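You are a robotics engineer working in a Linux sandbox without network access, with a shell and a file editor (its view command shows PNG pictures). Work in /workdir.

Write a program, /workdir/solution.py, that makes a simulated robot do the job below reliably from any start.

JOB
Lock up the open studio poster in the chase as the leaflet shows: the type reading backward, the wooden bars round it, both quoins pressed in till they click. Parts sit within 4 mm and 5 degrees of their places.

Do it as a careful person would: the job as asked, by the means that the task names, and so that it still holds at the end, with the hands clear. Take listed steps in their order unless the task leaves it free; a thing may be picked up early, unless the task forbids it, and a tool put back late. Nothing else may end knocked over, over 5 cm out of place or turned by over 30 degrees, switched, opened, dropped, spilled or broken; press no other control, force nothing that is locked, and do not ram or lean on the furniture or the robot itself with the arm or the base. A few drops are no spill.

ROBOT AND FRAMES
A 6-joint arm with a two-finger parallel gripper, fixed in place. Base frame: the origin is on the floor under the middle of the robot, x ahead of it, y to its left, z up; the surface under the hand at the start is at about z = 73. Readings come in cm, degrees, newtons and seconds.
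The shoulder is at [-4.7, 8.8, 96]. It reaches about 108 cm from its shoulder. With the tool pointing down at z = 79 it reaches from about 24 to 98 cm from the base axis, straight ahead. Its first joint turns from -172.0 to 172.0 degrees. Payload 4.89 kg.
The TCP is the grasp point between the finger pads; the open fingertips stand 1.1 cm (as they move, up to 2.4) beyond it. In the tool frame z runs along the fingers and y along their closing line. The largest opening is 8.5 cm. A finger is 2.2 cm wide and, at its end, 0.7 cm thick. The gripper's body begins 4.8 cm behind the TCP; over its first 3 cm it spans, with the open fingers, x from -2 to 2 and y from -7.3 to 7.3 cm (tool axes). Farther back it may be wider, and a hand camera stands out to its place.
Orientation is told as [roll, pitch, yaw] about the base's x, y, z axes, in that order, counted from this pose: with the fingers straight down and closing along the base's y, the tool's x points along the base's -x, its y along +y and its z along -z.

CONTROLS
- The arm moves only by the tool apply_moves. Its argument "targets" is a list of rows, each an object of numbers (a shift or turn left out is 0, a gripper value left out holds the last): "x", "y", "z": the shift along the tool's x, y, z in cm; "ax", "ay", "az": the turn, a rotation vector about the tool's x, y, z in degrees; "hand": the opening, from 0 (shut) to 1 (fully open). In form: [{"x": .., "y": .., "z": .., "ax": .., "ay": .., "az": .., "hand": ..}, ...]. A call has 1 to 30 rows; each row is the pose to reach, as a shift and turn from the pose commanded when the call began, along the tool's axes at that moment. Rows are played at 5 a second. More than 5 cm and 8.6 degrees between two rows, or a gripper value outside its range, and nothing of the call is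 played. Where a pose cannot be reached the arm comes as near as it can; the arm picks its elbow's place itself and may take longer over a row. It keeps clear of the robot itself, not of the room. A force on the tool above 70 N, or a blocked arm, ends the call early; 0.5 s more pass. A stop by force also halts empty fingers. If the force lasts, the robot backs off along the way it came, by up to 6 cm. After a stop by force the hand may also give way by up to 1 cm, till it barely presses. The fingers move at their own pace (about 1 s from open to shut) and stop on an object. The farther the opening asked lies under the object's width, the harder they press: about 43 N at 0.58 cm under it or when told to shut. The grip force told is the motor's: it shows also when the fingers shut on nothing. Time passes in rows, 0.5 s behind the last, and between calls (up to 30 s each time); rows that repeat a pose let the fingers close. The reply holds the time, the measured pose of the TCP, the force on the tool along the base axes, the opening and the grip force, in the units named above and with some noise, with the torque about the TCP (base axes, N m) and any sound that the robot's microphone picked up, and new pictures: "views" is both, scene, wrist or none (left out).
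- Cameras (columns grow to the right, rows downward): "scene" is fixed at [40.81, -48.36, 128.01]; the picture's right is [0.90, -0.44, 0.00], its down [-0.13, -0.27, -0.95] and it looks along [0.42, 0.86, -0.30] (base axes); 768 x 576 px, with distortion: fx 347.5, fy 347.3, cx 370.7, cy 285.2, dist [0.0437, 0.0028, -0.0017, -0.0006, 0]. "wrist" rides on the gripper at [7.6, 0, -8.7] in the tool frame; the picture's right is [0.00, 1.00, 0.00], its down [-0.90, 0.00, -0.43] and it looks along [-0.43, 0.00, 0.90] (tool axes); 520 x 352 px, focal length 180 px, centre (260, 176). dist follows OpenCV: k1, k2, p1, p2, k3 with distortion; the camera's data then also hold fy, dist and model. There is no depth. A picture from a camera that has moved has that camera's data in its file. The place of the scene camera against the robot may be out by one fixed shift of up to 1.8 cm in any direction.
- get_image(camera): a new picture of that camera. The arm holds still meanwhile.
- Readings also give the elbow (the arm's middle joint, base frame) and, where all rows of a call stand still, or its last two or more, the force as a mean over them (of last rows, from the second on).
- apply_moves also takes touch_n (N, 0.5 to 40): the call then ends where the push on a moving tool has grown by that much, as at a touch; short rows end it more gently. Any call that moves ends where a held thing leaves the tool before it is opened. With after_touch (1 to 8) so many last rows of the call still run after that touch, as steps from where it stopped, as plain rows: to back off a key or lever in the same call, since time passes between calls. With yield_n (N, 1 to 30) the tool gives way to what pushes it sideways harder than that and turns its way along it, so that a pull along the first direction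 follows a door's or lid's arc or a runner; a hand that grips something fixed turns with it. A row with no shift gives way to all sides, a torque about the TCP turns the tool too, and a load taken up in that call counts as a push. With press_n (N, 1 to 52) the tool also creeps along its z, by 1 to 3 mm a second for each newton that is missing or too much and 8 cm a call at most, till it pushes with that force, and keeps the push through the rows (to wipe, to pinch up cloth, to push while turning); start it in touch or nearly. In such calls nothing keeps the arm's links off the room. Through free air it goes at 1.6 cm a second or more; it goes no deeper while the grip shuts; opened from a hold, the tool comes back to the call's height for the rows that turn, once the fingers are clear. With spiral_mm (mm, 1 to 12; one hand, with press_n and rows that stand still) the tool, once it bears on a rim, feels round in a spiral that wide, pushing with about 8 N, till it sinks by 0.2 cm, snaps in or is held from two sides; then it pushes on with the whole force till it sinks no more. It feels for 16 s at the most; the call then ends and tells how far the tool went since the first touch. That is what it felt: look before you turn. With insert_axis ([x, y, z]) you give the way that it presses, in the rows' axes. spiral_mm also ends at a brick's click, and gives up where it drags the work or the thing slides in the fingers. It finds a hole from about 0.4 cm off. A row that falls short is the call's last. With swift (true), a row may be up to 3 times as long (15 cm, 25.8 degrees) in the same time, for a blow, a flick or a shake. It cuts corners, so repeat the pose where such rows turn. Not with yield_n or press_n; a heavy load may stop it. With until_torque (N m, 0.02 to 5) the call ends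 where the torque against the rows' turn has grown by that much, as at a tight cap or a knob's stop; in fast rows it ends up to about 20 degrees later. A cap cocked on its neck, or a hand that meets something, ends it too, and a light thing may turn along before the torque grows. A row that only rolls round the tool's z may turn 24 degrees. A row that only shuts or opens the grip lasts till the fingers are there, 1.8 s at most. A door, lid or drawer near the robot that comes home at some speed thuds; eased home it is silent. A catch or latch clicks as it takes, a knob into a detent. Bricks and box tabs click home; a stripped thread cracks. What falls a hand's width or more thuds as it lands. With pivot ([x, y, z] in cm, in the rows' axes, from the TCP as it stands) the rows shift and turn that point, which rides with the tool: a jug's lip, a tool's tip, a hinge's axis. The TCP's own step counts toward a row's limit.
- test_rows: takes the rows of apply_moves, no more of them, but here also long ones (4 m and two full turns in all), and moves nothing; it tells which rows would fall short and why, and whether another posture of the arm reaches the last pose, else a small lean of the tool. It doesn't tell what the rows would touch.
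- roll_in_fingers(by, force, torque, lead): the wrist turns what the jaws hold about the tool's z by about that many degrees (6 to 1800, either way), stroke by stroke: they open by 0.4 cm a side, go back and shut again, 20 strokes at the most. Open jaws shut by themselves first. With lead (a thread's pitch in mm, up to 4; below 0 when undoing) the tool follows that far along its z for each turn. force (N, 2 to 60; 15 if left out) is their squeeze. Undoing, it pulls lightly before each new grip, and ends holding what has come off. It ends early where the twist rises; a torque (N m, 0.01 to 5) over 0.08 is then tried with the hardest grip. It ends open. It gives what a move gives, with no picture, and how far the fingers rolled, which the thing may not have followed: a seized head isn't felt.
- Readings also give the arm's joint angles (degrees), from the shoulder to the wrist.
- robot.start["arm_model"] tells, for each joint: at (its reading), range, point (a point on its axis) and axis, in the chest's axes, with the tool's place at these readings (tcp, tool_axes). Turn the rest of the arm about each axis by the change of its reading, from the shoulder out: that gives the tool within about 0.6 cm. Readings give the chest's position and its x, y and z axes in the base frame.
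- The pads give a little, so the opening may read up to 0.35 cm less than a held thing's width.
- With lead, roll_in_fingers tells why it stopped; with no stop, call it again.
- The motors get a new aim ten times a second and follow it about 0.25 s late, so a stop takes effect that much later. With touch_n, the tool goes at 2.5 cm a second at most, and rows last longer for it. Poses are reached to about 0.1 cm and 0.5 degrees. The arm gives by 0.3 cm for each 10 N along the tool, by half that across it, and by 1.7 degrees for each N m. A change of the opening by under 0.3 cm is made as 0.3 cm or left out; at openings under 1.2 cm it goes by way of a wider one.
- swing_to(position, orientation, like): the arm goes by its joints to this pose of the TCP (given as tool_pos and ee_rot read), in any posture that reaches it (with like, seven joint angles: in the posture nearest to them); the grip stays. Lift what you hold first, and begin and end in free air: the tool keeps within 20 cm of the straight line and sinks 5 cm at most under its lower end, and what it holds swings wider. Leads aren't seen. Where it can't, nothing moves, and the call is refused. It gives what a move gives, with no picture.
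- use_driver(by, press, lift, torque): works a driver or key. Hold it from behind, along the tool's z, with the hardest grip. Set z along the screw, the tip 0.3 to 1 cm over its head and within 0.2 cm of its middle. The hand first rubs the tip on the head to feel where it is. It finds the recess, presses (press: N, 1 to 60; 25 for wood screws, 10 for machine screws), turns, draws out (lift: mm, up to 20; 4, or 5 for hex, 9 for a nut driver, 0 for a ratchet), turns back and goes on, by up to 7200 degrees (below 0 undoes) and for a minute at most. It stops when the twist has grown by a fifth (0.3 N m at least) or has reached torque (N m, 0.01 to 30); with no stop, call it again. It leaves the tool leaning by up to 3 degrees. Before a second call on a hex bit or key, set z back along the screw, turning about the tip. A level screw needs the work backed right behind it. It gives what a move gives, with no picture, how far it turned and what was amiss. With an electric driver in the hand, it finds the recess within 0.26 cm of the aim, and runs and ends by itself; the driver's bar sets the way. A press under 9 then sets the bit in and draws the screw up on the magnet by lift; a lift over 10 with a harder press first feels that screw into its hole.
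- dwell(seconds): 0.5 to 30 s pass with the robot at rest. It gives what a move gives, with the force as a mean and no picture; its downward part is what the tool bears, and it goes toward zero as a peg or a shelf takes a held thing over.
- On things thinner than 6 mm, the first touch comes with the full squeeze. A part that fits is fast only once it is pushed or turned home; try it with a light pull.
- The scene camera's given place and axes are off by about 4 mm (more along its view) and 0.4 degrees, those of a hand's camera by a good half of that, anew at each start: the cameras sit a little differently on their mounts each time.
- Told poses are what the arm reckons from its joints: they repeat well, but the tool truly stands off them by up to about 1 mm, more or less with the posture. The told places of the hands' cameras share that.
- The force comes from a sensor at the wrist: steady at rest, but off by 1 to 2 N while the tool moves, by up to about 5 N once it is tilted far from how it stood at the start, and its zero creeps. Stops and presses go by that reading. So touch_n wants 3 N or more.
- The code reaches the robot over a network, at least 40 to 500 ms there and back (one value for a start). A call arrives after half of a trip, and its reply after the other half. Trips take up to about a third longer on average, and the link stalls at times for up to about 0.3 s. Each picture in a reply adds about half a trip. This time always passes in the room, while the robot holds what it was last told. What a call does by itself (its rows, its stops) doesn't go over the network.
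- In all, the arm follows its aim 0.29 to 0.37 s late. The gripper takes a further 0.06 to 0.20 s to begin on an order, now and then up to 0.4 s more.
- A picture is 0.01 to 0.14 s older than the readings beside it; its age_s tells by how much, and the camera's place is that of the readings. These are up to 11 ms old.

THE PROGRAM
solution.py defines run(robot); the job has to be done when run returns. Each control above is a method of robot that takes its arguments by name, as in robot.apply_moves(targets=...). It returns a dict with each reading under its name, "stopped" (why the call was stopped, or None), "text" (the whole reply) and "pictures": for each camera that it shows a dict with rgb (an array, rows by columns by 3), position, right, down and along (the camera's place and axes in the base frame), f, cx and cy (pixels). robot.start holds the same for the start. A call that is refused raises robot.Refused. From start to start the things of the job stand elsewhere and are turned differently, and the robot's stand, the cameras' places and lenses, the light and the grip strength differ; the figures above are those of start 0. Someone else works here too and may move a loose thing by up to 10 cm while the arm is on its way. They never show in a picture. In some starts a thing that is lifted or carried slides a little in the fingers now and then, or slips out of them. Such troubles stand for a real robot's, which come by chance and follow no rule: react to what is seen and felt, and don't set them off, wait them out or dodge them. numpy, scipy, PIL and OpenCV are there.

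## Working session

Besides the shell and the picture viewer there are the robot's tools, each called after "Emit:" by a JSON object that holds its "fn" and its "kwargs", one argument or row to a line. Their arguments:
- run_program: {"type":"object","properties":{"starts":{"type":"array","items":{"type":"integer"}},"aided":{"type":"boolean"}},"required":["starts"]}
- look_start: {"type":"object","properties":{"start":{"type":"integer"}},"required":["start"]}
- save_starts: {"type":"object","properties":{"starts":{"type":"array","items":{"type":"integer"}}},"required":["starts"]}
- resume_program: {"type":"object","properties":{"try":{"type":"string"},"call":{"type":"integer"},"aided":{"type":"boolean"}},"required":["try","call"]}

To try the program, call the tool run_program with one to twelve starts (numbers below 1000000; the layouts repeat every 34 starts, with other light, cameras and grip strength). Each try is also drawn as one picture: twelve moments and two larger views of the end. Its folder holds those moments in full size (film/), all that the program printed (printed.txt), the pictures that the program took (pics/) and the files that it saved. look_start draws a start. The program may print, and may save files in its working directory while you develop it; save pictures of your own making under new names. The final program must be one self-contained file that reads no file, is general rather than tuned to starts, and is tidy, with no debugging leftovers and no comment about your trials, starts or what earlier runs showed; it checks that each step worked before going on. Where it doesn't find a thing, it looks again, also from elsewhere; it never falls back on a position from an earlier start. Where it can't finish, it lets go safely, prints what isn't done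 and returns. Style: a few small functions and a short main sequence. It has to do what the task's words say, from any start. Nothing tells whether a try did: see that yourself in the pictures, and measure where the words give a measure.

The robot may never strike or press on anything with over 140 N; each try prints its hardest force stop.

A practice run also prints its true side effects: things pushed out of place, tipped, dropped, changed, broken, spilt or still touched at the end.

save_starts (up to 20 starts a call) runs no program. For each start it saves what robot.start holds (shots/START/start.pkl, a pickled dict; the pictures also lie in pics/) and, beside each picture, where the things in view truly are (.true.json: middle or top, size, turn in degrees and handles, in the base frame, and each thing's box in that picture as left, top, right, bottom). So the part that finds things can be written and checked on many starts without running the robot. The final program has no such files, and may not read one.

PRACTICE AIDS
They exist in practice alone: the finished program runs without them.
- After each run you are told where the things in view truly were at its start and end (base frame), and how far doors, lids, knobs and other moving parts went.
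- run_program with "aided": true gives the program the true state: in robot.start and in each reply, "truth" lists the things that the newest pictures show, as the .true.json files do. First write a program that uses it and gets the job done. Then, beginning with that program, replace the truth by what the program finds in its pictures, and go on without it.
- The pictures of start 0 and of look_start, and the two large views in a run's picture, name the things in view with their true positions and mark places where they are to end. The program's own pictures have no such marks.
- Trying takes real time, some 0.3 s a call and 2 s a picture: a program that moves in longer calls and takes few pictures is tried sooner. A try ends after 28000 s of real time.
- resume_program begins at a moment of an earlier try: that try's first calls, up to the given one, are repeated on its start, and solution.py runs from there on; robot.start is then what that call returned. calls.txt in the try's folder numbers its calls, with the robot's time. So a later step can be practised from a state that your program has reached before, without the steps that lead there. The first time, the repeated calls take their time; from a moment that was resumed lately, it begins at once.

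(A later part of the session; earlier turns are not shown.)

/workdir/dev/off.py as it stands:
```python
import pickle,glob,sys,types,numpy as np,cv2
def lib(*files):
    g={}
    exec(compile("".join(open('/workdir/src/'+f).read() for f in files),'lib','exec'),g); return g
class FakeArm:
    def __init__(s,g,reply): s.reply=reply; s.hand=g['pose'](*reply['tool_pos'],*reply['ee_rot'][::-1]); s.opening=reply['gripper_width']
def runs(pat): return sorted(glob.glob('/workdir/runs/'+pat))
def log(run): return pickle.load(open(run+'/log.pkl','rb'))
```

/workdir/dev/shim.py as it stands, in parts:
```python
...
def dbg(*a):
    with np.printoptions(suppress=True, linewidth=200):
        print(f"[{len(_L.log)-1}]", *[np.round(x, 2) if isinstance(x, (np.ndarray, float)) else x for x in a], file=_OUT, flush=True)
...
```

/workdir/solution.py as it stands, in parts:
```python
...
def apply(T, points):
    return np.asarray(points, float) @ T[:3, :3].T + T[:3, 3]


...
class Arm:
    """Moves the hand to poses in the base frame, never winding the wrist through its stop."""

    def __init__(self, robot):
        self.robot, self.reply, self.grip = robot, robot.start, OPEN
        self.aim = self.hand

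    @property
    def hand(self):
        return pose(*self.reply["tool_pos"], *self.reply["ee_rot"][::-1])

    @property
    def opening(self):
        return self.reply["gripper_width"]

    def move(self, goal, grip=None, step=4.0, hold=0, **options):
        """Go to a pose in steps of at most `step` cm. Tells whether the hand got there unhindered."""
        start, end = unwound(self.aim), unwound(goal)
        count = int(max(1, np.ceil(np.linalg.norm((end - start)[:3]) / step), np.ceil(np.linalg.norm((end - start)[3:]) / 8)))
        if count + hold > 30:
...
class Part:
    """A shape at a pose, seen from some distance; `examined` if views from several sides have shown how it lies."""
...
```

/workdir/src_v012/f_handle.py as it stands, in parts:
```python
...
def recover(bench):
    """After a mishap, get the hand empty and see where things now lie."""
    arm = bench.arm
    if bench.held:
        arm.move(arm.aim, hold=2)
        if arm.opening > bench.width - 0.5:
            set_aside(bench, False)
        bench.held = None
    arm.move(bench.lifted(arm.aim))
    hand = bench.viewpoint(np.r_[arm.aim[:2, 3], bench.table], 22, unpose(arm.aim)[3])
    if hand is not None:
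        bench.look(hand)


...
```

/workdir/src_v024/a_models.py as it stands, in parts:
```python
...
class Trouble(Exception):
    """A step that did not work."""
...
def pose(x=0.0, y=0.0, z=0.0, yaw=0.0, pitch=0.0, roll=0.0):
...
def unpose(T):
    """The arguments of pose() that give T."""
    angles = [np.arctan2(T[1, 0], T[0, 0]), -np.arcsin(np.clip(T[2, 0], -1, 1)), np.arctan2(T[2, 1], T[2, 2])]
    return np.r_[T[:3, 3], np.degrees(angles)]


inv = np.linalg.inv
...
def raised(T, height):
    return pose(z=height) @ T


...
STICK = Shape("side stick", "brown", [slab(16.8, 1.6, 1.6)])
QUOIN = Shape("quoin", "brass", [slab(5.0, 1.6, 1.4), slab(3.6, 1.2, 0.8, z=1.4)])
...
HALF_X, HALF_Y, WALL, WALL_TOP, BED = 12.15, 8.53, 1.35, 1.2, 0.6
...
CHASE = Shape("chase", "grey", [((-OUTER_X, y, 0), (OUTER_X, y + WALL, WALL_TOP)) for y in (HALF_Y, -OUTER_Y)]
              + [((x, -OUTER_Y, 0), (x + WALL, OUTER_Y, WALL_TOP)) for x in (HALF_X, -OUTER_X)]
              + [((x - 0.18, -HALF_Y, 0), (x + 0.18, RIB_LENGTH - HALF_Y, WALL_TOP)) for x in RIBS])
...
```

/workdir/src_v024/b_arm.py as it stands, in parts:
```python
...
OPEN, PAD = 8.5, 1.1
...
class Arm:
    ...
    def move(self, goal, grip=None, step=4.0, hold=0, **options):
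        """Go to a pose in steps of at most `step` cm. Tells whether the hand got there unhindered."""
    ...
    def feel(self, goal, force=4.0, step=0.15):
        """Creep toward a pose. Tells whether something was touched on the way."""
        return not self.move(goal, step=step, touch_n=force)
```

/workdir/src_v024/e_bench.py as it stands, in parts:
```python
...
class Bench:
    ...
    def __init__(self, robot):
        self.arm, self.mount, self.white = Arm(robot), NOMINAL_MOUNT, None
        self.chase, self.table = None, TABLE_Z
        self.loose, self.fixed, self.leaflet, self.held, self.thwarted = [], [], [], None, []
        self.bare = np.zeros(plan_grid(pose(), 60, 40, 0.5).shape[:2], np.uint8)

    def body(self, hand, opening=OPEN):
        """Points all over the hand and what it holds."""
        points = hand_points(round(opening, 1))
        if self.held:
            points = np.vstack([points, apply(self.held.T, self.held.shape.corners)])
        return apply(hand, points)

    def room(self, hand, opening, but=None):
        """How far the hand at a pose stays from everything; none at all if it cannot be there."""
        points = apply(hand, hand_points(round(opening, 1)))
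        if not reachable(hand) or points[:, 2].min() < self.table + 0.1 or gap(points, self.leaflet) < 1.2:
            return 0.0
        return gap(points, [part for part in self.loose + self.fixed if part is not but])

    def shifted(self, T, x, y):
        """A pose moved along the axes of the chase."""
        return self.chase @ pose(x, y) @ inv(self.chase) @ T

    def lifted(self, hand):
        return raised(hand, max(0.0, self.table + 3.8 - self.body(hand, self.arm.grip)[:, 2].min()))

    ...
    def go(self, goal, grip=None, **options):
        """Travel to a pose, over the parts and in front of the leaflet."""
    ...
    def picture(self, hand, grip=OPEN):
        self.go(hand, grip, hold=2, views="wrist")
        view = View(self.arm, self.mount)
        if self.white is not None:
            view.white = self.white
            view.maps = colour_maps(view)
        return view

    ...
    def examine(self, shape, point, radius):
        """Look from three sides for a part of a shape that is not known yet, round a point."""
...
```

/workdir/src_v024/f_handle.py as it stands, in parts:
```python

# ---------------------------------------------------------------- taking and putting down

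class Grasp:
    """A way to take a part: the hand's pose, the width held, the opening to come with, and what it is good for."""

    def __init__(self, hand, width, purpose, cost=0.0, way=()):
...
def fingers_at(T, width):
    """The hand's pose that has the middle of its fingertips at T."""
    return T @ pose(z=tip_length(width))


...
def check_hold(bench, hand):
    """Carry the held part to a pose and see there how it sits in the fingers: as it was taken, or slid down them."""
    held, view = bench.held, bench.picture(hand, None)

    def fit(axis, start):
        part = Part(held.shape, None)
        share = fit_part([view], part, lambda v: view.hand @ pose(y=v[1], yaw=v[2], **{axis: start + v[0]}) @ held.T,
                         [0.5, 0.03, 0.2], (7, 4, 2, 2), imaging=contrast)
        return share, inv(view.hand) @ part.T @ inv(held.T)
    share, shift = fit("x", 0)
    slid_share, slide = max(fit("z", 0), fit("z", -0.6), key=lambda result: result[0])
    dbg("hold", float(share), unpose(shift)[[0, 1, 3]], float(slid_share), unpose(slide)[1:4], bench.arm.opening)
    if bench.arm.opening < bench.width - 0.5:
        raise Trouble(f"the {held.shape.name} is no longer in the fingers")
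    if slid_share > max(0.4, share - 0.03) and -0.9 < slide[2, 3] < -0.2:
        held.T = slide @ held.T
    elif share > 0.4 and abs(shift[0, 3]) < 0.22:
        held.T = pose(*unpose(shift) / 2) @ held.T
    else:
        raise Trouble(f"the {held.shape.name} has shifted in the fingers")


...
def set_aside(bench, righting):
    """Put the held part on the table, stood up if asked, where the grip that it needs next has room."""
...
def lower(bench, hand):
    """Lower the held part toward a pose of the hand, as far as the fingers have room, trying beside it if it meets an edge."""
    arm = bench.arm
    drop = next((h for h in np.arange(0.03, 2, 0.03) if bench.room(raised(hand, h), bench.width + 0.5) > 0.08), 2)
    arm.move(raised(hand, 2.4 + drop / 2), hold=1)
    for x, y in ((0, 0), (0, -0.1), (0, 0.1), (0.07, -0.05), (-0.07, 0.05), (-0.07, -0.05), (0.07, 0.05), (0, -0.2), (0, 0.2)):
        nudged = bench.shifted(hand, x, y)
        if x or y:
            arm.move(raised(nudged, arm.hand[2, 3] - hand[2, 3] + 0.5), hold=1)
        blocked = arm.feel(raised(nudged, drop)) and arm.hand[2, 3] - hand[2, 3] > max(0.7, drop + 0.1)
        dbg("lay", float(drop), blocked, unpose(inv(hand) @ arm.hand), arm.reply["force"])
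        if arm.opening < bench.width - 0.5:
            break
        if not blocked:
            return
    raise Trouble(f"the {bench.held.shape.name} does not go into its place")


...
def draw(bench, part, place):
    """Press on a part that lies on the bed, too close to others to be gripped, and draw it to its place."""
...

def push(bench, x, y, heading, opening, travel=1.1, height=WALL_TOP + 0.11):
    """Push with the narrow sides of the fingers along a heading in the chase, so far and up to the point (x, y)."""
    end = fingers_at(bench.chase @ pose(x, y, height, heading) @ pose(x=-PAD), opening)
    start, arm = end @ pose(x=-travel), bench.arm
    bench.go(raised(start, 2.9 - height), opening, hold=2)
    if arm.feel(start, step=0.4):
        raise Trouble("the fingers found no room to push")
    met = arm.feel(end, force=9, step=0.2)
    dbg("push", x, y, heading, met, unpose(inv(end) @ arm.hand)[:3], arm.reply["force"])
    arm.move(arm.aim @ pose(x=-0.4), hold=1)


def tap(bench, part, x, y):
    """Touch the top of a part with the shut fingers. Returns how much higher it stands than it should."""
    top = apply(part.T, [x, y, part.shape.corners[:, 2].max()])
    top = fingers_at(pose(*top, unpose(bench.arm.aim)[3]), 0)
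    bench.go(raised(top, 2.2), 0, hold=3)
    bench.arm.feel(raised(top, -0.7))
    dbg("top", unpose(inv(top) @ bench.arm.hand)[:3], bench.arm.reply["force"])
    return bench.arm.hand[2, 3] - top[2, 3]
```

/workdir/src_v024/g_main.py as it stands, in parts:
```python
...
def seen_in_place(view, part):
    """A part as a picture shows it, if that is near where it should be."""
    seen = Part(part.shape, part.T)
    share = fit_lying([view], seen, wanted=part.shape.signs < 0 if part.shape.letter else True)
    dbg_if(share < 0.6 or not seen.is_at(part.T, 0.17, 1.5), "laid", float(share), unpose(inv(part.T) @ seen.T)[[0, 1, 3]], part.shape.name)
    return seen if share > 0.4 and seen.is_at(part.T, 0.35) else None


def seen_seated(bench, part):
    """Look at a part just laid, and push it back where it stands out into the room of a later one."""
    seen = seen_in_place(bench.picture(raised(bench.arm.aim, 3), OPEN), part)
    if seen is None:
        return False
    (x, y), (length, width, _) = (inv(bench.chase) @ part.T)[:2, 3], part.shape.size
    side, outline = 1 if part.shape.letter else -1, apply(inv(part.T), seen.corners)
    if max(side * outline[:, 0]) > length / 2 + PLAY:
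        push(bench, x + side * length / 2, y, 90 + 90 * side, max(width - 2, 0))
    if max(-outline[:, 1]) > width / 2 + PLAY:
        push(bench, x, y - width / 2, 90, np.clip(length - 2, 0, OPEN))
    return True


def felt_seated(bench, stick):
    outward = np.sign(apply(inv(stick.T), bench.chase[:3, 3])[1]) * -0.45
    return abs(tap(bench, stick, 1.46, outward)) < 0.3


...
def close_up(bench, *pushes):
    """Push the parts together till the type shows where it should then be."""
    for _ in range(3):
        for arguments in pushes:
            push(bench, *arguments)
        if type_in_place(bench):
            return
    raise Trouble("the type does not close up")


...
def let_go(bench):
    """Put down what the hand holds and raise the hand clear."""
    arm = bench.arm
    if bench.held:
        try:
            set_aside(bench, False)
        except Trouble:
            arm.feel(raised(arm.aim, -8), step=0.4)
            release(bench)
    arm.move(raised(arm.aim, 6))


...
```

Emit:
{"fn": "run_program", "kwargs": {
  "starts": [12,13,50,51,52,53],
  "aided": true
}}

```text
start 12: the program ran to its end; ended at 1484 s after 611 calls; force stops 0; side effects: none; picture: runs/025_start12/film.png
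truly, at the start (base frame, cm): long furniture bar middle [70.8, 22.8, 73.8], turned 48.0 degrees; star type block middle [39.6, 43.3, 74.2], turned 44.0 degrees; letter o type block middle [45.2, 52.1, 74.2], turned 173.0 degrees; letter p type block middle [51.1, 78.5, 74.2], turned 89.0 degrees; letter e type block middle [32.7, 72.7, 74.2], turned 47.0 degrees; letter n type block middle [70.1, 53.7, 74.2], turned -57.0 degrees; star type block middle [47.9, 66.3, 74.2], turned 150.0 degrees; thin reglet middle [90.0, 37.2, 73.8], turned 41.0 degrees; letter s type block middle [43.8, 29.0, 74.2], turned 8.0 degrees; letter t type block middle [25.3, 50.4, 74.2], turned -40.0 degrees; letter u type block middle [23.9, 58.8, 74.2], turned 131.0 degrees; letter d type block middle [50.8, 59.3, 74.2], turned 120.0 degrees; letter i type block middle [33.6, 52.8, 74.2], turned -29.0 degrees; letter o type block middle [24.4, 75.5, 74.2], turned -102.0 degrees; long furniture bar middle [87.7, 20.2, 73.8], turned 52.0 degrees; side stick middle [81.1, -0.4, 73.8], turned -86.0 degrees
truly, at the end (base frame, cm): long furniture bar middle [56.4, 34.6, 74.4], turned -45.0 degrees; star type block middle [56.9, 47.7, 74.8], turned 135.0 degrees; letter o type block middle [67.0, 37.7, 74.8], turned 135.0 degrees; letter p type block middle [64.4, 40.3, 74.8], turned -45.0 degrees; letter e type block middle [62.2, 42.4, 74.8], turned -45.0 degrees; letter n type block middle [59.6, 45.0, 74.8], turned 135.0 degrees; star type block middle [69.5, 35.1, 74.8], turned 135.0 degrees; thin reglet middle [61.0, 39.3, 74.4], turned -45.0 degrees; letter s type block middle [65.0, 30.9, 74.8], turned -45.0 degrees; letter t type block middle [62.5, 33.4, 74.8], turned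 -45.0 degrees; letter u type block middle [59.9, 36.0, 74.8], turned -45.0 degrees; letter d type block middle [57.1, 38.8, 74.8], turned -45.0 degrees; letter i type block middle [55.1, 40.8, 74.8], turned -45.0 degrees; letter o type block middle [53.0, 42.9, 74.8], turned 135.0 degrees; long furniture bar middle [65.7, 43.9, 74.4], turned -45.0 degrees; side stick middle [52.4, 46.5, 74.4], turned 45.0 degrees
The forme is locked up.
cpu 56

start 13: the program ran to its end; ended at 513 s after 207 calls; force stops 0; side effects: none; picture: runs/025_start13/film.png
truly, at the start (base frame, cm): long furniture bar middle [59.7, 54.4, 73.8], turned 123.0 degrees; star type block middle [13.1, 69.3, 74.2], turned 110.0 degrees; letter o type block middle [20.2, 54.7, 74.2], turned -32.0 degrees; letter p type block middle [17.1, 89.9, 74.2], turned 73.0 degrees; letter e type block middle [34.8, 81.2, 74.2], turned 102.0 degrees; letter n type block middle [37.5, 66.0, 74.2], turned -54.0 degrees; star type block middle [5.4, 75.6, 74.2], turned 27.0 degrees; thin reglet middle [55.2, 30.7, 73.8], turned 48.0 degrees; letter s type block middle [43.5, 71.5, 74.2], turned -15.0 degrees; letter t type block middle [27.4, 60.2, 74.2], turned -143.0 degrees; letter u type block middle [27.1, 41.8, 74.2], turned 104.0 degrees; letter d type block middle [27.2, 90.5, 74.2], turned 70.0 degrees; letter i type block middle [10.4, 58.7, 74.2], turned 20.0 degrees; letter o type block middle [14.6, 81.1, 74.2], turned -99.0 degrees; long furniture bar middle [61.8, 31.3, 73.8], turned 45.0 degrees; side stick middle [87.7, 21.7, 73.8], turned 85.0 degrees
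truly, at the end (base frame, cm): long furniture bar middle [59.7, 54.4, 73.8], turned 123.0 degrees; star type block middle [42.8, 54.3, 74.8], turned -45.0 degrees; letter o type block middle [52.8, 44.3, 74.8], turned 135.0 degrees; letter p type block middle [50.3, 47.0, 74.8], turned -45.0 degrees; letter e type block middle [48.1, 49.1, 74.8], turned -45.0 degrees; letter n type block middle [45.0, 51.2, 74.8], turned 135.0 degrees; star type block middle [55.4, 41.8, 74.8], turned -45.0 degrees; thin reglet middle [55.2, 30.7, 73.8], turned 48.0 degrees; letter s type block middle [43.5, 71.5, 74.2], turned -15.0 degrees; letter t type block middle [27.4, 60.2, 74.2], turned -143.0 degrees; letter u type block middle [27.1, 41.8, 74.2], turned 104.0 degrees; letter d type block middle [27.2, 90.5, 74.2], turned 70.0 degrees; letter i type block middle [10.4, 58.7, 74.2], turned 20.0 degrees; letter o type block middle [14.6, 81.1, 74.2], turned -99.0 degrees; long furniture bar middle [51.8, 50.7, 74.4], turned -45.0 degrees; side stick middle [87.7, 21.7, 73.8], turned 85.0 degrees
Stopped: the type does not close up. Not done: set upper line, set reglet, set lower line, set bottom bar, set sticks, set quoins, check forme
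cpu 20

start 50: the program ran to its end; ended at 1315 s after 589 calls; force stops 0; side effects: none; picture: runs/025_start50/film.png
truly, at the start (base frame, cm): long furniture bar middle [72.9, 41.3, 73.8], turned -30.0 degrees; star type block middle [21.9, 47.6, 74.2], turned -26.0 degrees; letter o type block middle [8.1, 68.5, 74.2], turned 31.0 degrees; letter p type block middle [32.7, 92.7, 74.2], turned 4.0 degrees; letter e type block middle [32.3, 34.5, 74.2], turned 138.0 degrees; letter n type block middle [58.2, 56.5, 74.2], turned 95.0 degrees; star type block middle [36.8, 51.3, 74.2], turned -44.0 degrees; thin reglet middle [65.7, 26.1, 73.8], turned 50.0 degrees; letter s type block middle [38.0, 83.6, 74.2], turned 154.0 degrees; letter t type block middle [12.3, 55.8, 74.2], turned -146.0 degrees; letter u type block middle [38.1, 30.1, 74.2], turned 51.0 degrees; letter d type block middle [28.0, 41.0, 74.2], turned -131.0 degrees; letter i type block middle [44.7, 25.2, 74.2], turned -177.0 degrees; letter o type block middle [27.4, 62.3, 74.2], turned -22.0 degrees; long furniture bar middle [69.9, 13.6, 73.8], turned 46.0 degrees; side stick middle [84.2, 13.9, 73.8], turned 65.0 degrees
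truly, at the end (base frame, cm): long furniture bar middle [49.3, 34.6, 74.4], turned -45.0 degrees; star type block middle [62.4, 35.1, 74.8], turned -45.0 degrees; letter o type block middle [45.9, 42.9, 74.8], turned -45.0 degrees; letter p type block middle [57.3, 40.3, 74.8], turned -45.0 degrees; letter e type block middle [55.2, 42.4, 74.8], turned -45.0 degrees; letter n type block middle [52.5, 45.0, 74.8], turned -45.0 degrees; star type block middle [49.9, 47.7, 74.8], turned 135.0 degrees; thin reglet middle [54.0, 39.3, 74.4], turned -45.0 degrees; letter s type block middle [57.9, 30.9, 74.8], turned 135.0 degrees; letter t type block middle [55.4, 33.4, 74.8], turned -45.0 degrees; letter u type block middle [52.8, 36.0, 74.8], turned -45.0 degrees; letter d type block middle [50.1, 38.7, 74.8], turned -45.0 degrees; letter i type block middle [48.0, 40.8, 74.8], turned 135.0 degrees; letter o type block middle [59.9, 37.7, 74.8], turned -45.0 degrees; long furniture bar middle [58.6, 43.9, 74.4], turned -45.0 degrees; side stick middle [45.4, 46.5, 74.4], turned 45.0 degrees
The forme is locked up.
cpu 56

start 51: the program ran to its end; ended at 1212 s after 496 calls; force stops 0; side effects: none; picture: runs/025_start51/film.png
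truly, at the start (base frame, cm): long furniture bar middle [81.0, 41.3, 73.8], turned -126.0 degrees; star type block middle [35.2, 71.4, 74.2], turned 40.0 degrees; letter o type block middle [40.9, 43.0, 74.2], turned -173.0 degrees; letter p type block middle [19.4, 81.3, 74.2], turned 91.0 degrees; letter e type block middle [35.1, 50.1, 74.2], turned 59.0 degrees; letter n type block middle [59.1, 73.0, 74.2], turned -60.0 degrees; star type block middle [29.5, 80.8, 74.2], turned -116.0 degrees; thin reglet middle [69.6, 11.8, 73.8], turned 124.0 degrees; letter s type block middle [48.1, 73.0, 74.2], turned 130.0 degrees; letter t type block middle [20.3, 61.2, 74.2], turned -78.0 degrees; letter u type block middle [37.8, 63.8, 74.2], turned 124.0 degrees; letter d type block middle [14.6, 66.7, 74.2], turned 141.0 degrees; letter i type block middle [27.7, 67.9, 74.2], turned -65.0 degrees; letter o type block middle [29.1, 94.1, 74.2], turned -32.0 degrees; long furniture bar middle [78.8, 30.8, 73.8], turned 49.0 degrees; side stick middle [89.0, 31.1, 73.8], turned -140.0 degrees
truly, at the end (base frame, cm): long furniture bar middle [52.8, 45.2, 74.4], turned 135.0 degrees; star type block middle [53.4, 58.3, 74.8], turned -45.0 degrees; letter o type block middle [63.4, 48.3, 74.8], turned -45.0 degrees; letter p type block middle [60.8, 50.9, 74.8], turned -45.0 degrees; letter e type block middle [58.7, 53.0, 74.8], turned -45.0 degrees; letter n type block middle [56.1, 55.6, 74.8], turned 135.0 degrees; star type block middle [66.0, 45.7, 74.8], turned 135.0 degrees; thin reglet middle [57.5, 49.9, 74.4], turned 135.0 degrees; letter s type block middle [61.5, 41.5, 74.8], turned 135.0 degrees; letter t type block middle [59.0, 44.0, 74.8],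 turned -45.0 degrees; letter u type block middle [56.4, 46.6, 74.8], turned -45.0 degrees; letter d type block middle [53.6, 49.4, 74.8], turned -45.0 degrees; letter i type block middle [51.6, 51.4, 74.8], turned 135.0 degrees; letter o type block middle [49.4, 53.5, 74.8], turned 135.0 degrees; long furniture bar middle [62.2, 54.5, 74.4], turned -45.0 degrees; side stick middle [48.9, 57.1, 74.4], turned -135.0 degrees
The forme is locked up.
cpu 44

start 52: the program ran to its end; ended at 1456 s after 585 calls; force stops 0; side effects: none; picture: runs/025_start52/film.png
truly, at the start (base frame, cm): long furniture bar middle [47.3, -70.9, 73.8], turned -125.0 degrees; star type block middle [88.2, -35.0, 74.2], turned 164.0 degrees; letter o type block middle [63.3, -11.2, 74.2], turned 16.0 degrees; letter p type block middle [59.8, -39.0, 74.2], turned -128.0 degrees; letter e type block middle [34.7, -34.1, 74.2], turned 110.0 degrees; letter n type block middle [57.4, -58.6, 74.2], turned 152.0 degrees; star type block middle [53.8, -17.7, 74.2], turned 94.0 degrees; thin reglet middle [29.2, -67.1, 73.8], turned -39.0 degrees; letter s type block middle [67.9, -34.3, 74.2], turned 166.0 degrees; letter t type block middle [71.0, -22.3, 74.2], turned 64.0 degrees; letter u type block middle [77.0, -7.4, 74.2], turned -40.0 degrees; letter d type block middle [52.0, -29.8, 74.2], turned -139.0 degrees; letter i type block middle [89.8, -27.4, 74.2], turned 54.0 degrees; letter o type block middle [40.2, -28.7, 74.2], turned 108.0 degrees; long furniture bar middle [29.6, -78.0, 73.8], turned -49.0 degrees; side stick middle [15.5, -78.0, 73.8], turned 146.0 degrees
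truly, at the end (base frame, cm): long furniture bar middle [38.1, -45.7, 74.4], turned -135.0 degrees; star type block middle [38.7, -58.9, 74.8], turned -135.0 degrees; letter o type block middle [46.5, -42.4, 74.8], turned -135.0 degrees; letter p type block middle [43.8, -53.8, 74.8], turned -135.0 degrees; letter e type block middle [46.0, -51.6, 74.8], turned -135.0 degrees; letter n type block middle [48.6, -49.0, 74.8], turned 45.0 degrees; star type block middle [51.3, -46.3, 74.8], turned 45.0 degrees; thin reglet middle [42.8, -50.4, 74.4], turned -135.0 degrees; letter s type block middle [34.4, -54.4, 74.8], turned -135.0 degrees; letter t type block middle [36.9, -51.9, 74.8], turned -135.0 degrees; letter u type block middle [39.5, -49.3, 74.8], turned -135.0 degrees; letter d type block middle [42.3, -46.5, 74.8], turned -135.0 degrees; letter i type block middle [44.3, -44.5, 74.8], turned -135.0 degrees; letter o type block middle [41.2, -56.4, 74.8], turned 45.0 degrees; long furniture bar middle [47.4, -55.1, 74.4], turned -135.0 degrees; side stick middle [50.1, -41.8, 74.4], turned 135.0 degrees
The forme is locked up.
cpu 63

start 53: the program ran to its end; ended at 1033 s after 437 calls; force stops 0; side effects: none; picture: runs/025_start53/film.png
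truly, at the start (base frame, cm): long furniture bar middle [75.2, 50.2, 73.8], turned -52.0 degrees; star type block middle [46.8, 74.4, 74.2], turned -77.0 degrees; letter o type block middle [36.9, 64.5, 74.2], turned 47.0 degrees; letter p type block middle [20.6, 76.6, 74.2], turned 67.0 degrees; letter e type block middle [46.3, 28.8, 74.2], turned 124.0 degrees; letter n type block middle [10.5, 65.3, 74.2], turned -112.0 degrees; star type block middle [33.1, 79.6, 74.2], turned -31.0 degrees; thin reglet middle [67.1, 30.4, 73.8], turned 34.0 degrees; letter s type block middle [33.6, 57.5, 74.2], turned -20.0 degrees; letter t type block middle [40.2, 35.1, 74.2], turned -148.0 degrees; letter u type block middle [44.0, 66.6, 74.2], turned 27.0 degrees; letter d type block middle [38.3, 85.9, 74.2], turned -85.0 degrees; letter i type block middle [33.4, 42.0, 74.2], turned 80.0 degrees; letter o type block middle [20.2, 63.1, 74.2], turned 94.0 degrees; long furniture bar middle [72.7, 23.2, 73.8], turned 45.0 degrees; side stick middle [79.8, 21.3, 73.8], turned 43.0 degrees
truly, at the end (base frame, cm): long furniture bar middle [75.2, 50.2, 73.8], turned -52.0 degrees; star type block middle [50.1, 54.6, 74.8], turned 135.0 degrees; letter o type block middle [60.1, 44.5, 74.8], turned -45.0 degrees; letter p type block middle [57.5, 47.1, 74.8], turned -45.0 degrees; letter e type block middle [55.4, 49.3, 74.8], turned -45.0 degrees; letter n type block middle [52.8, 51.9, 74.8], turned 135.0 degrees; star type block middle [62.7, 42.0, 74.8], turned 135.0 degrees; thin reglet middle [54.2, 46.0, 74.4], turned -45.0 degrees; letter s type block middle [33.6, 57.5, 74.2], turned -20.0 degrees; letter t type block middle [40.2, 35.1, 74.2], turned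 -148.0 degrees; letter u type block middle [60.4, 24.4, 74.2], turned -45.0 degrees; letter d type block middle [50.3, 44.8, 74.8], turned -45.0 degrees; letter i type block middle [48.0, 47.6, 74.8], turned -45.0 degrees; letter o type block middle [45.8, 50.0, 74.8], turned -44.0 degrees; long furniture bar middle [58.9, 50.7, 74.4], turned 135.0 degrees; side stick middle [79.8, 21.3, 73.8], turned 43.0 degrees
Stopped: the letter U could not be put in. Not done: set lower line, set bottom bar, set sticks, set quoins, check forme
cpu 29
```

```bash
cd /workdir && python dev/rep.py runs/025_* | grep -v "NOTE roll\|NOTE pressing" | cut -c1-130
```

```text
== runs/025_start12 612 calls The forme is locked up. | cpu 56
[28] NOTE drop furniture bar [10. 7.1 3.3 29.6] 
[33] examine furniture bar [[12.7 6.9 1.2 -143.2 -0.0 -0.0]] T(-0.01 0.01 0.3 tilt 0 z 74.8) 
[61] NOTE drop star [-14.1 -4.8 3.3 50.2] 
[66] examine star [[-17.2 -8.6 0.9 -129.4 -90.0 -117.0]] T(-0.14 -0.03 -11.6 tilt 90 z 73.0) 
[67] grab star right [-18.77 -9.89 2.6 38.64 -25. 0. ] T(-0.13 -0.04 -11.7 tilt 90 z 73.0) 
[94] NOTE drop letter N [ -4.8 7.3 3.3 177.1] 
[99] examine letter N [[-3.5 10.7 0.8 -179.8 0.2 32.0]] T(0.07 0.02 -0.1 tilt 32 z 73.0) 
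[143] NOTE drop letter P [1.3 4. 3.4 2.2] 
[148] examine letter P [[-2.1 5.5 2.3 12.9 0.0 0.0]] T(0.01 -0.09 0.1 tilt 0 z 75.9) 
[220] NOTE drop reglet [ 3.8 -1.1 3.4 10.2] 
[225] examine reglet [[7.0 -1.1 0.9 17.9 -4.5 -10.6]] T(0.08 0.09 0.2 tilt 5 z 73.6) 
[282] NOTE drop letter D [-10.2 1.9 3.3 69.2] 
[287] examine letter D [[-15.2 3.0 0.6 75.5 -0.3 -28.5]] T(-0.01 0.01 -0.5 tilt 28 z 73.0) 
[314] NOTE drop letter U [-3.5 -3.5 3.4 22.7] 
[319] examine letter U [[-5.2 -4.4 2.3 23.1 0.0 0.0]] T(0.01 0.01 -0.1 tilt 0 z 75.9) 
[351] laid 0.96 [-0.02 -0.18 -0.37] letter T 
[367] laid 0.83 [-0.01 -0.01 1.54] letter S 
[385] NOTE drop furniture bar [ 0.2 -6. 3.4 -0. ] 
[390] examine furniture bar [[1.9 -8.6 2.2 -176.5 -0.0 90.0]] T(0.03 0.03 -0.4 tilt 90 z 74.8) 
[404] examine furniture bar [[-31.1 9.9 0.4 -180.0 -0.0 -90.0]] T(-0.01 0.04 0.0 tilt 90 z 73.0) 
[439] NOTE drop side stick [ -4.6 -1.9 3.4 -106.8] 
[444] examine side stick [[-1.4 -2.8 2.3 -114.1 0.0 -0.0]] T(-0.04 -0.07 0.2 tilt 0 z 75.9) 
[494] NOTE drop side stick [ 12.6 0.1 3.4 -99.6] 
[588] NOTE drop quoin [ 12.7 -7.1 3.3 -172.2] 
== runs/025_start13 208 calls Stopped: the type does not close up. Not done: set upper line, set reglet, set lower line, set botto
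[28] NOTE drop furniture bar [0.9 7.2 3.4 2.9] 
[33] examine furniture bar [[2.4 6.6 0.7 -174.9 3.4 3.8]] T(-0.01 0.01 -0.1 tilt 3 z 73.6) 
[61] NOTE drop star [-13. 2.4 3.4 19.9] 
[66] examine star [[-15.7 0.3 0.9 -84.4 90.0 -14.5]] T(-0.09 0.15 -87.6 tilt 90 z 73.0) 
[67] grab star right [-17.7 0.06 2.6 8.41 -25. -0. ] T(-0.09 0.14 -87.9 tilt 90 z 73.0) 
[105] NOTE drop letter E [-3.8 4.8 3.4 11.9] 
[110] examine letter E [[-4.5 4.8 2.3 12.4 -0.0 -0.0]] T(0.06 -0.01 0.6 tilt 0 z 75.9) 
[176] laid 0.91 [-0.01 -0.64 -0.11] letter N 
[177] laid 0.95 [-0.06 -0.68 -0.01] letter N 
[178] laid 0.91 [-0.05 -0.64 -0.03] letter N 
[190] laid 0.93 [ 0.01 -0.66 -0.07] letter N 
[191] laid 0.98 [-0.01 -0.67 -0.06] letter N 
[192] laid 0.94 [ 0.02 -0.67 -0.24] letter N 
[204] laid 0.96 [ 0.01 -0.67 -0.14] letter N 
[205] laid 0.94 [-0.01 -0.67 -0.15] letter N 
[206] laid 0.95 [ 0.02 -0.64 -0.08] letter N 
== runs/025_start50 590 calls The forme is locked up. | cpu 56
[28] NOTE drop furniture bar [ 7.7 4. 3.3 23.5] 
[33] examine furniture bar [[10.3 2.8 1.0 -148.8 5.4 4.0]] T(0.03 0.02 -0.1 tilt 6 z 73.6) 
[83] NOTE drop letter E [ -5.2 -4.2 3.3 -65.6] 
[88] examine letter E [[-5.6 -3.8 0.0 -86.7 -0.0 0.0]] T(0.01 -0.01 -0.2 tilt 0 z 73.6) 
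[136] TROUBLE the fingers missed the letter O 
[147] NOTE drop letter O [ -3.9 0.4 3.3 -174. ] 
[152] examine letter O [[-5.7 -0.5 1.6 25.0 0.1 38.6]] T(-0.04 -0.05 0.1 tilt 38 z 73.5) 
[203] NOTE drop reglet [ 9.7 -0.5 3.3 51.9] 
[208] examine reglet [[10.8 -0.4 1.2 -122.3 -0.0 -0.0]] T(-0.05 0.02 0.4 tilt 0 z 74.8) 
[265] NOTE drop letter D [-3. -3. 3.4 -4.2] 
[270] examine letter D [[-2.1 -4.2 2.0 -45.4 90.0 -16.8]] T(0.04 -0.07 -19.6 tilt 90 z 73.6) 
[284] examine letter D [[4.9 -15.0 1.4 109.0 90.0 179.5]] T(0.16 -0.05 -108.9 tilt 90 z 73.0) 
[285] grab letter D right [ 7. -14.99 3.1 -179.84 -25. -0. ] T(0.10 -0.03 -109.2 tilt 90 z 73.0) 
[318] NOTE drop letter U [ 0.6 -5.1 3.4 18.5] 
[323] examine letter U [[0.7 -5.7 1.6 1.3 15.5 27.7]] T(-0.02 -0.04 -0.3 tilt 32 z 73.5) 
[385] NOTE drop furniture bar [ 6.9 6.6 3.3 -171.2] 
[390] examine furniture bar [[6.0 12.2 0.4 -176.0 -0.0 90.0]] T(-0.04 0.05 0.0 tilt 90 z 73.0) 
[426] NOTE drop side stick [ 3.4 1.2 3.3 95.7] 
[431] examine side stick [[7.1 1.7 2.3 98.5 0.0 0.0]] T(0.03 0.00 -0.4 tilt 0 z 75.9) 
[519] NOTE drop quoin [14.6 -7.8 3.3 0.1] 
[532] lay 0.03 True [-0.03 -0.04 0.95 -0.14 -0.1 0.1 <quoin fit>
[567] NOTE drop quoin [ 14.9 -7.7 3.4 -174.2] 
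== runs/025_start51 497 calls The forme is locked up. | cpu 44
[38] TROUBLE the fingers missed the star 
[49] NOTE drop star [-11.3 4.3 3.4 8.3] 
[54] examine star [[-12.5 4.7 1.2 -167.7 0.0 0.0]] T(0.03 -0.05 0.7 tilt 0 z 74.8) 
[81] slip letter N 
[125] NOTE drop letter O [ 1.6 -2.5 3.3 16.7] 
[130] examine letter O [[0.9 -4.1 -0.0 -170.4 0.0 0.0]] T(0.04 0.00 0.4 tilt 0 z 73.6) 
[180] NOTE drop reglet [ 3.6 -2.6 3.4 178.9] 
[185] examine reglet [[7.3 -4.4 0.8 -2.6 -4.7 -3.6]] T(0.02 -0.05 -0.3 tilt 5 z 73.6) 
[285] slip letter S 
[296] NOTE drop letter S [ 2. 0.4 3.4 39.3] 
[301] examine letter S [[0.8 0.8 2.3 48.2 -0.0 0.0]] T(0.01 -0.06 -0.1 tilt 0 z 75.9) 
[340] NOTE drop furniture bar [ 3.8 -3.2 3.4 15.9] 
[345] examine furniture bar [[5.0 -2.3 2.3 21.3 -0.0 -0.0]] T(0.05 0.04 -0.2 tilt 0 z 75.9) 
== runs/025_start52 586 calls The forme is locked up. | cpu 63
[94] NOTE drop star [ 0.9 6.7 3.4 -160.8] 
[99] examine star [[-1.8 10.6 0.8 -149.1 -16.5 25.6]] T(0.09 -0.05 0.3 tilt 30 z 72.9) 
[138] NOTE drop reglet [ 2.9 -0.5 3.4 -167.6] 
[143] examine reglet [[5.5 -1.7 1.3 -167.2 4.2 -87.8]] T(0.03 -0.05 0.3 tilt 89 z 73.6) 
[157] examine reglet [[32.8 -8.0 0.0 -90.3 0.0 90.0]] T(0.07 -0.09 0.4 tilt 90 z 73.0) 
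[169] examine reglet [[30.7 -8.0 0.0 -92.2 -0.0 -90.0]] T(0.03 -0.08 0.4 tilt 90 z 73.0) 
[216] NOTE drop letter I [-7.3 -1.4 3.4 9.1] 
[221] examine letter I [[-9.1 -0.8 2.3 20.9 0.0 0.0]] T(0.03 -0.05 0.2 tilt 0 z 75.9) 
[248] NOTE drop letter D [-8.2 -3.9 3.3 -1.4] 
[253] examine letter D [[-15.7 -4.3 0.5 51.9 -12.6 -15.8]] T(0.04 0.01 0.3 tilt 20 z 73.0) 
[280] NOTE drop letter U [-14.5 -3.2 3.3 27.7] 
[302] NOTE drop letter T [-10.4 -1.2 3.3 -56.8] 
[307] examine letter T [[-15.0 -1.3 0.6 -67.1 -9.5 22.2]] T(0.06 0.07 0.3 tilt 23 z 73.0) 
[334] NOTE drop letter S [ 6.2 -1.6 3.4 -170.2] 
[339] examine letter S [[3.8 -1.2 2.3 -160.6 -0.0 0.0]] T(-0.01 -0.08 -0.2 tilt 0 z 75.9) 
[429] NOTE drop side stick [ 13.1 0.1 3.4 -91.8] 
[478] NOTE drop quoin [ 3.2 -7.1 3.3 179.7] 
[483] examine quoin [[6.5 -7.1 1.8 -7.5 -5.2 56.1]] 
[550] NOTE drop quoin [ 8. -7.4 3.4 3.4] 
== runs/025_start53 438 calls Stopped: the letter U could not be put in. Not done: set lower line, set bottom bar, set sticks, set
[28] NOTE drop furniture bar [ 6.8 5.2 3.4 20.3] 
[33] examine furniture bar [[8.3 4.7 0.9 -150.6 4.7 4.8]] T(-0.06 0.03 -0.4 tilt 5 z 73.6) 
[61] NOTE drop star [-11.1 5.3 3.4 19. ] 
[66] examine star [[-11.7 5.5 1.0 -145.0 -19.3 -13.6]] T(0.05 -0.10 -0.0 tilt 23 z 73.6) 
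[160] NOTE drop reglet [13.5 -1.1 3.3 51.9] 
[165] examine reglet [[15.4 -1.7 0.7 -118.9 -6.9 -9.0]] T(-0.04 0.00 -0.1 tilt 14 z 73.0) 
[211] laid 0.74 [0.06 0.13 1.98] letter O 
[244] NOTE drop letter D [-14.1 1.8 3.3 -0.1] 
[266] NOTE drop letter U [ 0. -1.5 3.4 5.8] 
[271] examine letter U [[-1.5 -1.5 2.3 3.7 0.0 0.0]] T(-0.05 -0.01 0.3 tilt 0 z 75.9) 
[289] lay 0.54 True [-0.02 -0.01 2.36 -0.18 -0.1 0.1 <letter U>
[305] lay 0.54 True [ 0.04 -0.2 2.38 0.32 0.3 -0.1 <letter U>
[305] TROUBLE the letter U does not go into its place stopped in row 6: the force on the tool changed by as much a 
[336] TROUBLE the letter U does not go into its place stopped in row 6: the force on the tool changed by as much a 
[367] TROUBLE the letter U does not go into its place stopped in row 6: the force on the tool changed by as much a 
[398] TROUBLE the letter U does not go into its place stopped in row 7: the force on the tool changed by as much a 
[429] TROUBLE the letter U does not go into its place stopped in row 6: the force on the tool changed by as much a 
```

```bash
cd /workdir && python - <<'P'
def sub(f,a,b,n=1):
    s=open(f).read(); assert s.count(a)==n,(f,a,s.count(a)); open(f,'w').write(s.replace(a,b))
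def cut(f,a,b,new):
    s=open(f).read(); i=s.index(a); j=s.index(b,i); open(f,'w').write(s[:i]+new+s[j:])
f='src/f_handle.py'
cut(f,'def push(bench','def tap(','''def pushing_hand(bench, x, y, heading, opening, height=PUSH_HEIGHT):
    """The pose in which the narrow sides of the fingers have come along a heading up to a point in the chase."""
    return fingers_at(bench.chase @ pose(x, y, height, heading) @ pose(x=-PAD), opening)


def push(bench, x, y, heading, opening, travel=1.1, height=PUSH_HEIGHT):
    """Push with the narrow sides of the fingers along a heading in the chase, so far and up to the point (x, y)."""
    end = pushing_hand(bench, x, y, heading, opening, height)
    start, arm = end @ pose(x=-travel), bench.arm
    bench.go(raised(start, 2.9 - height), opening, hold=2)
    if not arm.feel(start, step=0.4):
        met = arm.feel(end, force=9, step=0.2)
        dbg("push", x, y, heading, met, unpose(inv(end) @ arm.hand)[:3], arm.reply["force"])
        arm.move(arm.aim @ pose(x=-0.4), hold=1)


def realign(bench, parts):
    """Push parts that are set back to where they should stand, from each open side."""
    dbg("NOTE realign", len(parts))
    for part in (part for part in parts if part.shape not in (CHASE, STICK, QUOIN)):
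        (x, y), (length, width, _) = (inv(bench.chase) @ part.T)[:2, 3], part.shape.size
        for *side, span in ((x, y - width / 2, 90, length), (x - length / 2, y, 0, width), (x + length / 2, y, 180, width)):
            opening = np.clip(span - 2, 0, OPEN)
            if all(bench.room(pushing_hand(bench, *side, opening) @ pose(x=-back), opening) > 0.05 for back in (0.3, 1, 1.8)):
                push(bench, *side, opening, 1.8)


''')
sub(f,'''# ---------------------------------------------------------------- taking and putting down
''','''# ---------------------------------------------------------------- taking and putting down

PUSH_HEIGHT = WALL_TOP + 0.11

''')
sub(f,'''    raise Trouble(f"the {bench.held.shape.name} does not go into its place")
''','''    if arm.opening > bench.width - 0.5:
        set_aside(bench, False)
        realign(bench, bench.fixed)
    raise Trouble("a part does not go into its place")
''')
f='src/g_main.py'
cut(f,'    """Look at a part just laid','def felt_seated','''    """Look at a part just laid, and push it back if it stands out into the room of a later one."""
    seen = seen_in_place(bench.picture(raised(bench.arm.aim, 3), OPEN), part)
    if seen and np.linalg.norm(seen.corners - part.corners, axis=1).max() > 0.2:
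        realign(bench, [part])
    return bool(seen)


''')
sub(f,'''            return
    raise Trouble("the type does not close up")''','''            return
        realign(bench, bench.fixed)
    raise Trouble("the type does not close up")''')
P
sed -n '/^def lower/,/^def lay/p;/^def recover/,/^def take/p' src/f_handle.py
```

```text
def recover(bench, shape):
    """After a mishap with a part, put it down if it is still held, or else see where it now lies."""
    arm = bench.arm
    arm.move(arm.aim, hold=2)
    if bench.held and arm.opening > bench.width - 0.5:
        return set_aside(bench, False)
    bench.held, point = None, apply(arm.aim, [0, 0, -3])
    arm.move(raised(bench.lifted(arm.aim), 2))
    bench.examine(shape, point, 12)


def take(bench, shape):
def lower(bench, hand):
    """Lower the held part toward a pose of the hand, as far as the fingers have room, trying beside it if it meets an edge."""
    arm = bench.arm
    drop = next((h for h in np.arange(0.03, 2, 0.03) if bench.room(raised(hand, h), bench.width + 0.5) > 0.08), 2)
    arm.move(raised(hand, 2.4 + drop / 2), hold=1)
    for x, y in ((0, 0), (0, -0.1), (0, 0.1), (0.07, -0.05), (-0.07, 0.05), (-0.07, -0.05), (0.07, 0.05), (0, -0.2), (0, 0.2)):
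        nudged = bench.shifted(hand, x, y)
        if x or y:
            arm.move(raised(nudged, arm.hand[2, 3] - hand[2, 3] + 0.5), hold=1)
        blocked = arm.feel(raised(nudged, drop)) and arm.hand[2, 3] - hand[2, 3] > max(0.7, drop + 0.1)
        dbg("lay", float(drop), blocked, unpose(inv(hand) @ arm.hand), arm.reply["force"])
        if arm.opening < bench.width - 0.5:
            break
        if not blocked:
            return
    if arm.opening > bench.width - 0.5:
        set_aside(bench, False)
        realign(bench, bench.fixed)
    raise Trouble("a part does not go into its place")


def lay(bench, place):
```

```bash
cd /workdir && python - <<'P'
def sub(f,a,b,n=1):
    s=open(f).read(); assert s.count(a)==n,(f,a,s.count(a)); open(f,'w').write(s.replace(a,b))
f='src/f_handle.py'
sub(f,'''    if arm.opening > bench.width - 0.5:
        set_aside(bench, False)
        realign(bench, bench.fixed)
    raise Trouble("a part does not go into its place")
''','''    raise Trouble(f"the {bench.held.shape.name} does not go into its place")
''')
sub(f,'''    """After a mishap with a part, put it down if it is still held, or else see where it now lies."""
    arm = bench.arm
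    arm.move(arm.aim, hold=2)
    if bench.held and arm.opening > bench.width - 0.5:
        return set_aside(bench, False)
    bench.held, point = None, apply(arm.aim, [0, 0, -3])
    arm.move(raised(bench.lifted(arm.aim), 2))
    bench.examine(shape, point, 12)
''','''    """After a mishap with a part, put it down and tidy the forme if it is still held, or else see where it now lies."""
    arm = bench.arm
    arm.move(arm.aim, hold=2)
    if bench.holding:
        set_aside(bench, False)
        realign(bench, bench.fixed)
    else:
        bench.held, point = None, apply(arm.aim, [0, 0, -3])
        arm.move(raised(bench.lifted(arm.aim), 2))
        bench.examine(shape, point, 12)
''')
sub(f,'        if arm.opening < bench.width - 0.5:\n','        if not bench.holding:\n')
sub(f,'    if bench.arm.opening < bench.width - 0.5:\n','    if not bench.holding:\n')
f='src/e_bench.py'
sub(f,'''        self.loose, self.fixed, self.leaflet, self.held, self.thwarted = [], [], [], None, []
''','''        self.loose, self.fixed, self.leaflet, self.thwarted = [], [], [], []
        self.held, self.width = None, 0.0
''')
sub(f,'''    def body(self''','''    @property
    def holding(self):
        return self.held is not None and self.arm.opening > self.width - 0.5

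    def body(self''')
sub('src/g_main.py','    if bench.held:\n','    if bench.holding:\n')
P
grep "STEP 4" runs/022_start37/dbg.txt; ./build.sh runs/022_start37/state4.pkl; cat >> solution.py <<'P'
_put_in = put_in
def put_in(bench, shape, *a, **k):
    part = _put_in(bench, shape, *a, **k)
    d = {"letter N": (0, -0.9), "letter D": (0.7, -0.2), "letter T": (0, -0.9), "reglet": (-0.8, 0)}.get(shape.name)
    if d: draw(bench, Part(shape, part.T), bench.shifted(part.T, *d))
    return part
P
```

```text
[33] STEP 4 set_upper_line
```

Emit:
{"fn": "resume_program", "kwargs": {
  "try": "022_start37",
  "call": 33
}}

```text
start 37: the program ran to its end; ended at 1171 s after 554 calls; force stops 0; side effects: none; picture: runs/026_start37/film.png
truly, at the start (base frame, cm): long furniture bar middle [59.8, 17.7, 73.8], turned 114.0 degrees; star type block middle [45.8, 71.7, 74.2], turned 42.0 degrees; letter o type block middle [25.3, 51.3, 74.2], turned 134.0 degrees; letter p type block middle [22.6, 85.0, 74.2], turned -32.0 degrees; letter e type block middle [41.2, 36.9, 74.2], turned 127.0 degrees; letter n type block middle [31.6, 58.2, 74.2], turned -129.0 degrees; star type block middle [40.4, 69.7, 74.2], turned -139.0 degrees; thin reglet middle [68.5, 39.8, 73.8], turned 26.0 degrees; letter s type block middle [59.5, 62.5, 74.2], turned 45.0 degrees; letter t type block middle [15.7, 74.7, 74.2], turned -121.0 degrees; letter u type block middle [22.2, 66.0, 74.2], turned -23.0 degrees; letter d type block middle [14.2, 62.4, 74.2], turned -1.0 degrees; letter i type block middle [34.3, 76.1, 74.2], turned -137.0 degrees; letter o type block middle [39.5, 85.7, 74.2], turned -5.0 degrees; long furniture bar middle [77.5, 34.8,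 73.8], turned 41.0 degrees; side stick middle [78.4, 24.4, 73.8], turned 59.0 degrees
truly, at the end (base frame, cm): long furniture bar middle [55.1, 54.5, 74.4], turned 135.0 degrees; star type block middle [46.3, 58.3, 74.8], turned -45.0 degrees; letter o type block middle [56.4, 48.3, 74.8], turned -45.0 degrees; letter p type block middle [53.8, 50.9, 74.8], turned -45.0 degrees; letter e type block middle [51.6, 53.0, 74.8], turned -45.0 degrees; letter n type block middle [49.0, 55.6, 74.8], turned 135.0 degrees; star type block middle [58.9, 45.7, 74.8], turned 135.0 degrees; thin reglet middle [50.4, 49.9, 74.4], turned -45.0 degrees; letter s type block middle [54.4, 41.5, 74.8], turned -45.0 degrees; letter t type block middle [51.9, 44.0, 74.8], turned -45.0 degrees; letter u type block middle [49.3, 46.6, 74.8], turned -45.0 degrees; letter d type block middle [46.5, 49.4, 74.8], turned -45.0 degrees; letter i type block middle [44.5, 51.4, 74.8], turned 135.0 degrees; letter o type block middle [42.4, 53.5, 74.8], turned 135.0 degrees; long furniture bar middle [45.8, 45.2, 74.4], turned -45.0 degrees; side stick middle [41.8, 57.2, 74.4], turned 45.0 degrees
The forme is locked up.
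cpu 19
```

```bash
cd /workdir && python dev/rep.py runs/026_* | grep -v "NOTE roll\|NOTE pressing" | cut -c1-130; grep push runs/026_*/dbg.txt | cut -d[ -f2 | tr '\n' ';'
```

```text
== runs/026_start37 555 calls The forme is locked up. | cpu 19
[26] NOTE draw [-0.8 0.06 0.02 0.13 -0.2 0. ] [1.9 2.3 6.6] [ 0. 0.9 0. -0. -0. 0. ] 
[83] laid 0.93 [-0.05 -0.81 -0.05] letter N 
[84] laid 0.56 [-0.07 0.04 -0.49] letter N 
[99] NOTE draw [ 0.03 0.7 -0.03 -0.17 -0.2 -0.1 ] [2.2 -1.0 6.0] [ 0.8 0. 0. -0. -0. 0. ] 
[129] laid 0.76 [ 0. 0.02 -2. ] letter O 
[155] NOTE draw [-0.15 -0.69 0.03 0.03 -0.1 0. ] [-1.6 1.8 6.8] [-0.7 0.2 0. -0. -0. 0. ] 
[164] lay 0.54 True [ 0.01 -0.06 2.33 0.14 0. 0.2 <letter U>
[180] lay 0.54 True [-0.05 0.15 2.31 0.14 0. 0.2 <letter U>
[180] TROUBLE the letter U does not go into its place stopped in row 6: the force on the tool changed by as much a 
[187] NOTE realign 12 
[272] NOTE draw [-0.77 -0.05 -0.01 -0.17 -0.1 -0.1 ] [1.2 1.9 6.6] [-0. 0.9 0. -0. -0. 0. ] 
[304] lay 1.35 True [-0.05 0. 2.25 -0.06 -0.2 -0. <furniture bar>
[320] lay 1.35 True [-0.02 0.23 2.28 0.04 0. -0. <furniture bar>
[320] TROUBLE the furniture bar does not go into its place stopped in row 6: the force on the tool changed by as much a 
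[327] NOTE realign 15 
74] push -10.2 3.73 0 False ;80] push 10.6 3.73 180 False ;104] push 0 0.38 90 False ;190] push -10.2 7.53 0 False ;196] push 10.6 7.53 180 False ;202] push -10.2 4.03 0 False ;208] push 10.6 4.03 180 False ;214] push 10.6 0.93 180 False ;220] push -8.55 -4.85 90 False ;226] push -10.65 -2.35 0 False ;232] push -5.13 -4.85 90 False ;238] push -2.11 -4.85 90 False ;244] push -0.11 -2.35 180 False ;287] push -10.2 -2.35 0 False ;293] push 10.6 -2.35 180 False ;332] push -10.2 7.53 0 False ;338] push 10.6 7.53 180 False ;344] push -10.2 4.03 0 False ;350] push 10.6 4.03 180 False ;356] push -10.2 0.93 0 False ;362] push 10.6 0.93 180 False ;368] push -8.1 -4.85 90 False ;374] push -10.2 -2.35 0 False ;380] push -5.1 -4.85 90 False ;386] push -2.2 -4.85 90 False ;392] push 1.7 -4.85 90 False ;398] push 5.4 -4.85 90 False ;404] push 8.9 -4.85 90 False ;410] push 10.6 -2.35 180 False ;427] push 0 -6.52 90 False ;448] push 10.2 4.03 180 False ;454] push 10.2 -2.17 180 False ;460] push 0 -6.52 90 False ;481] push 0 -6.52 90 False ;
```

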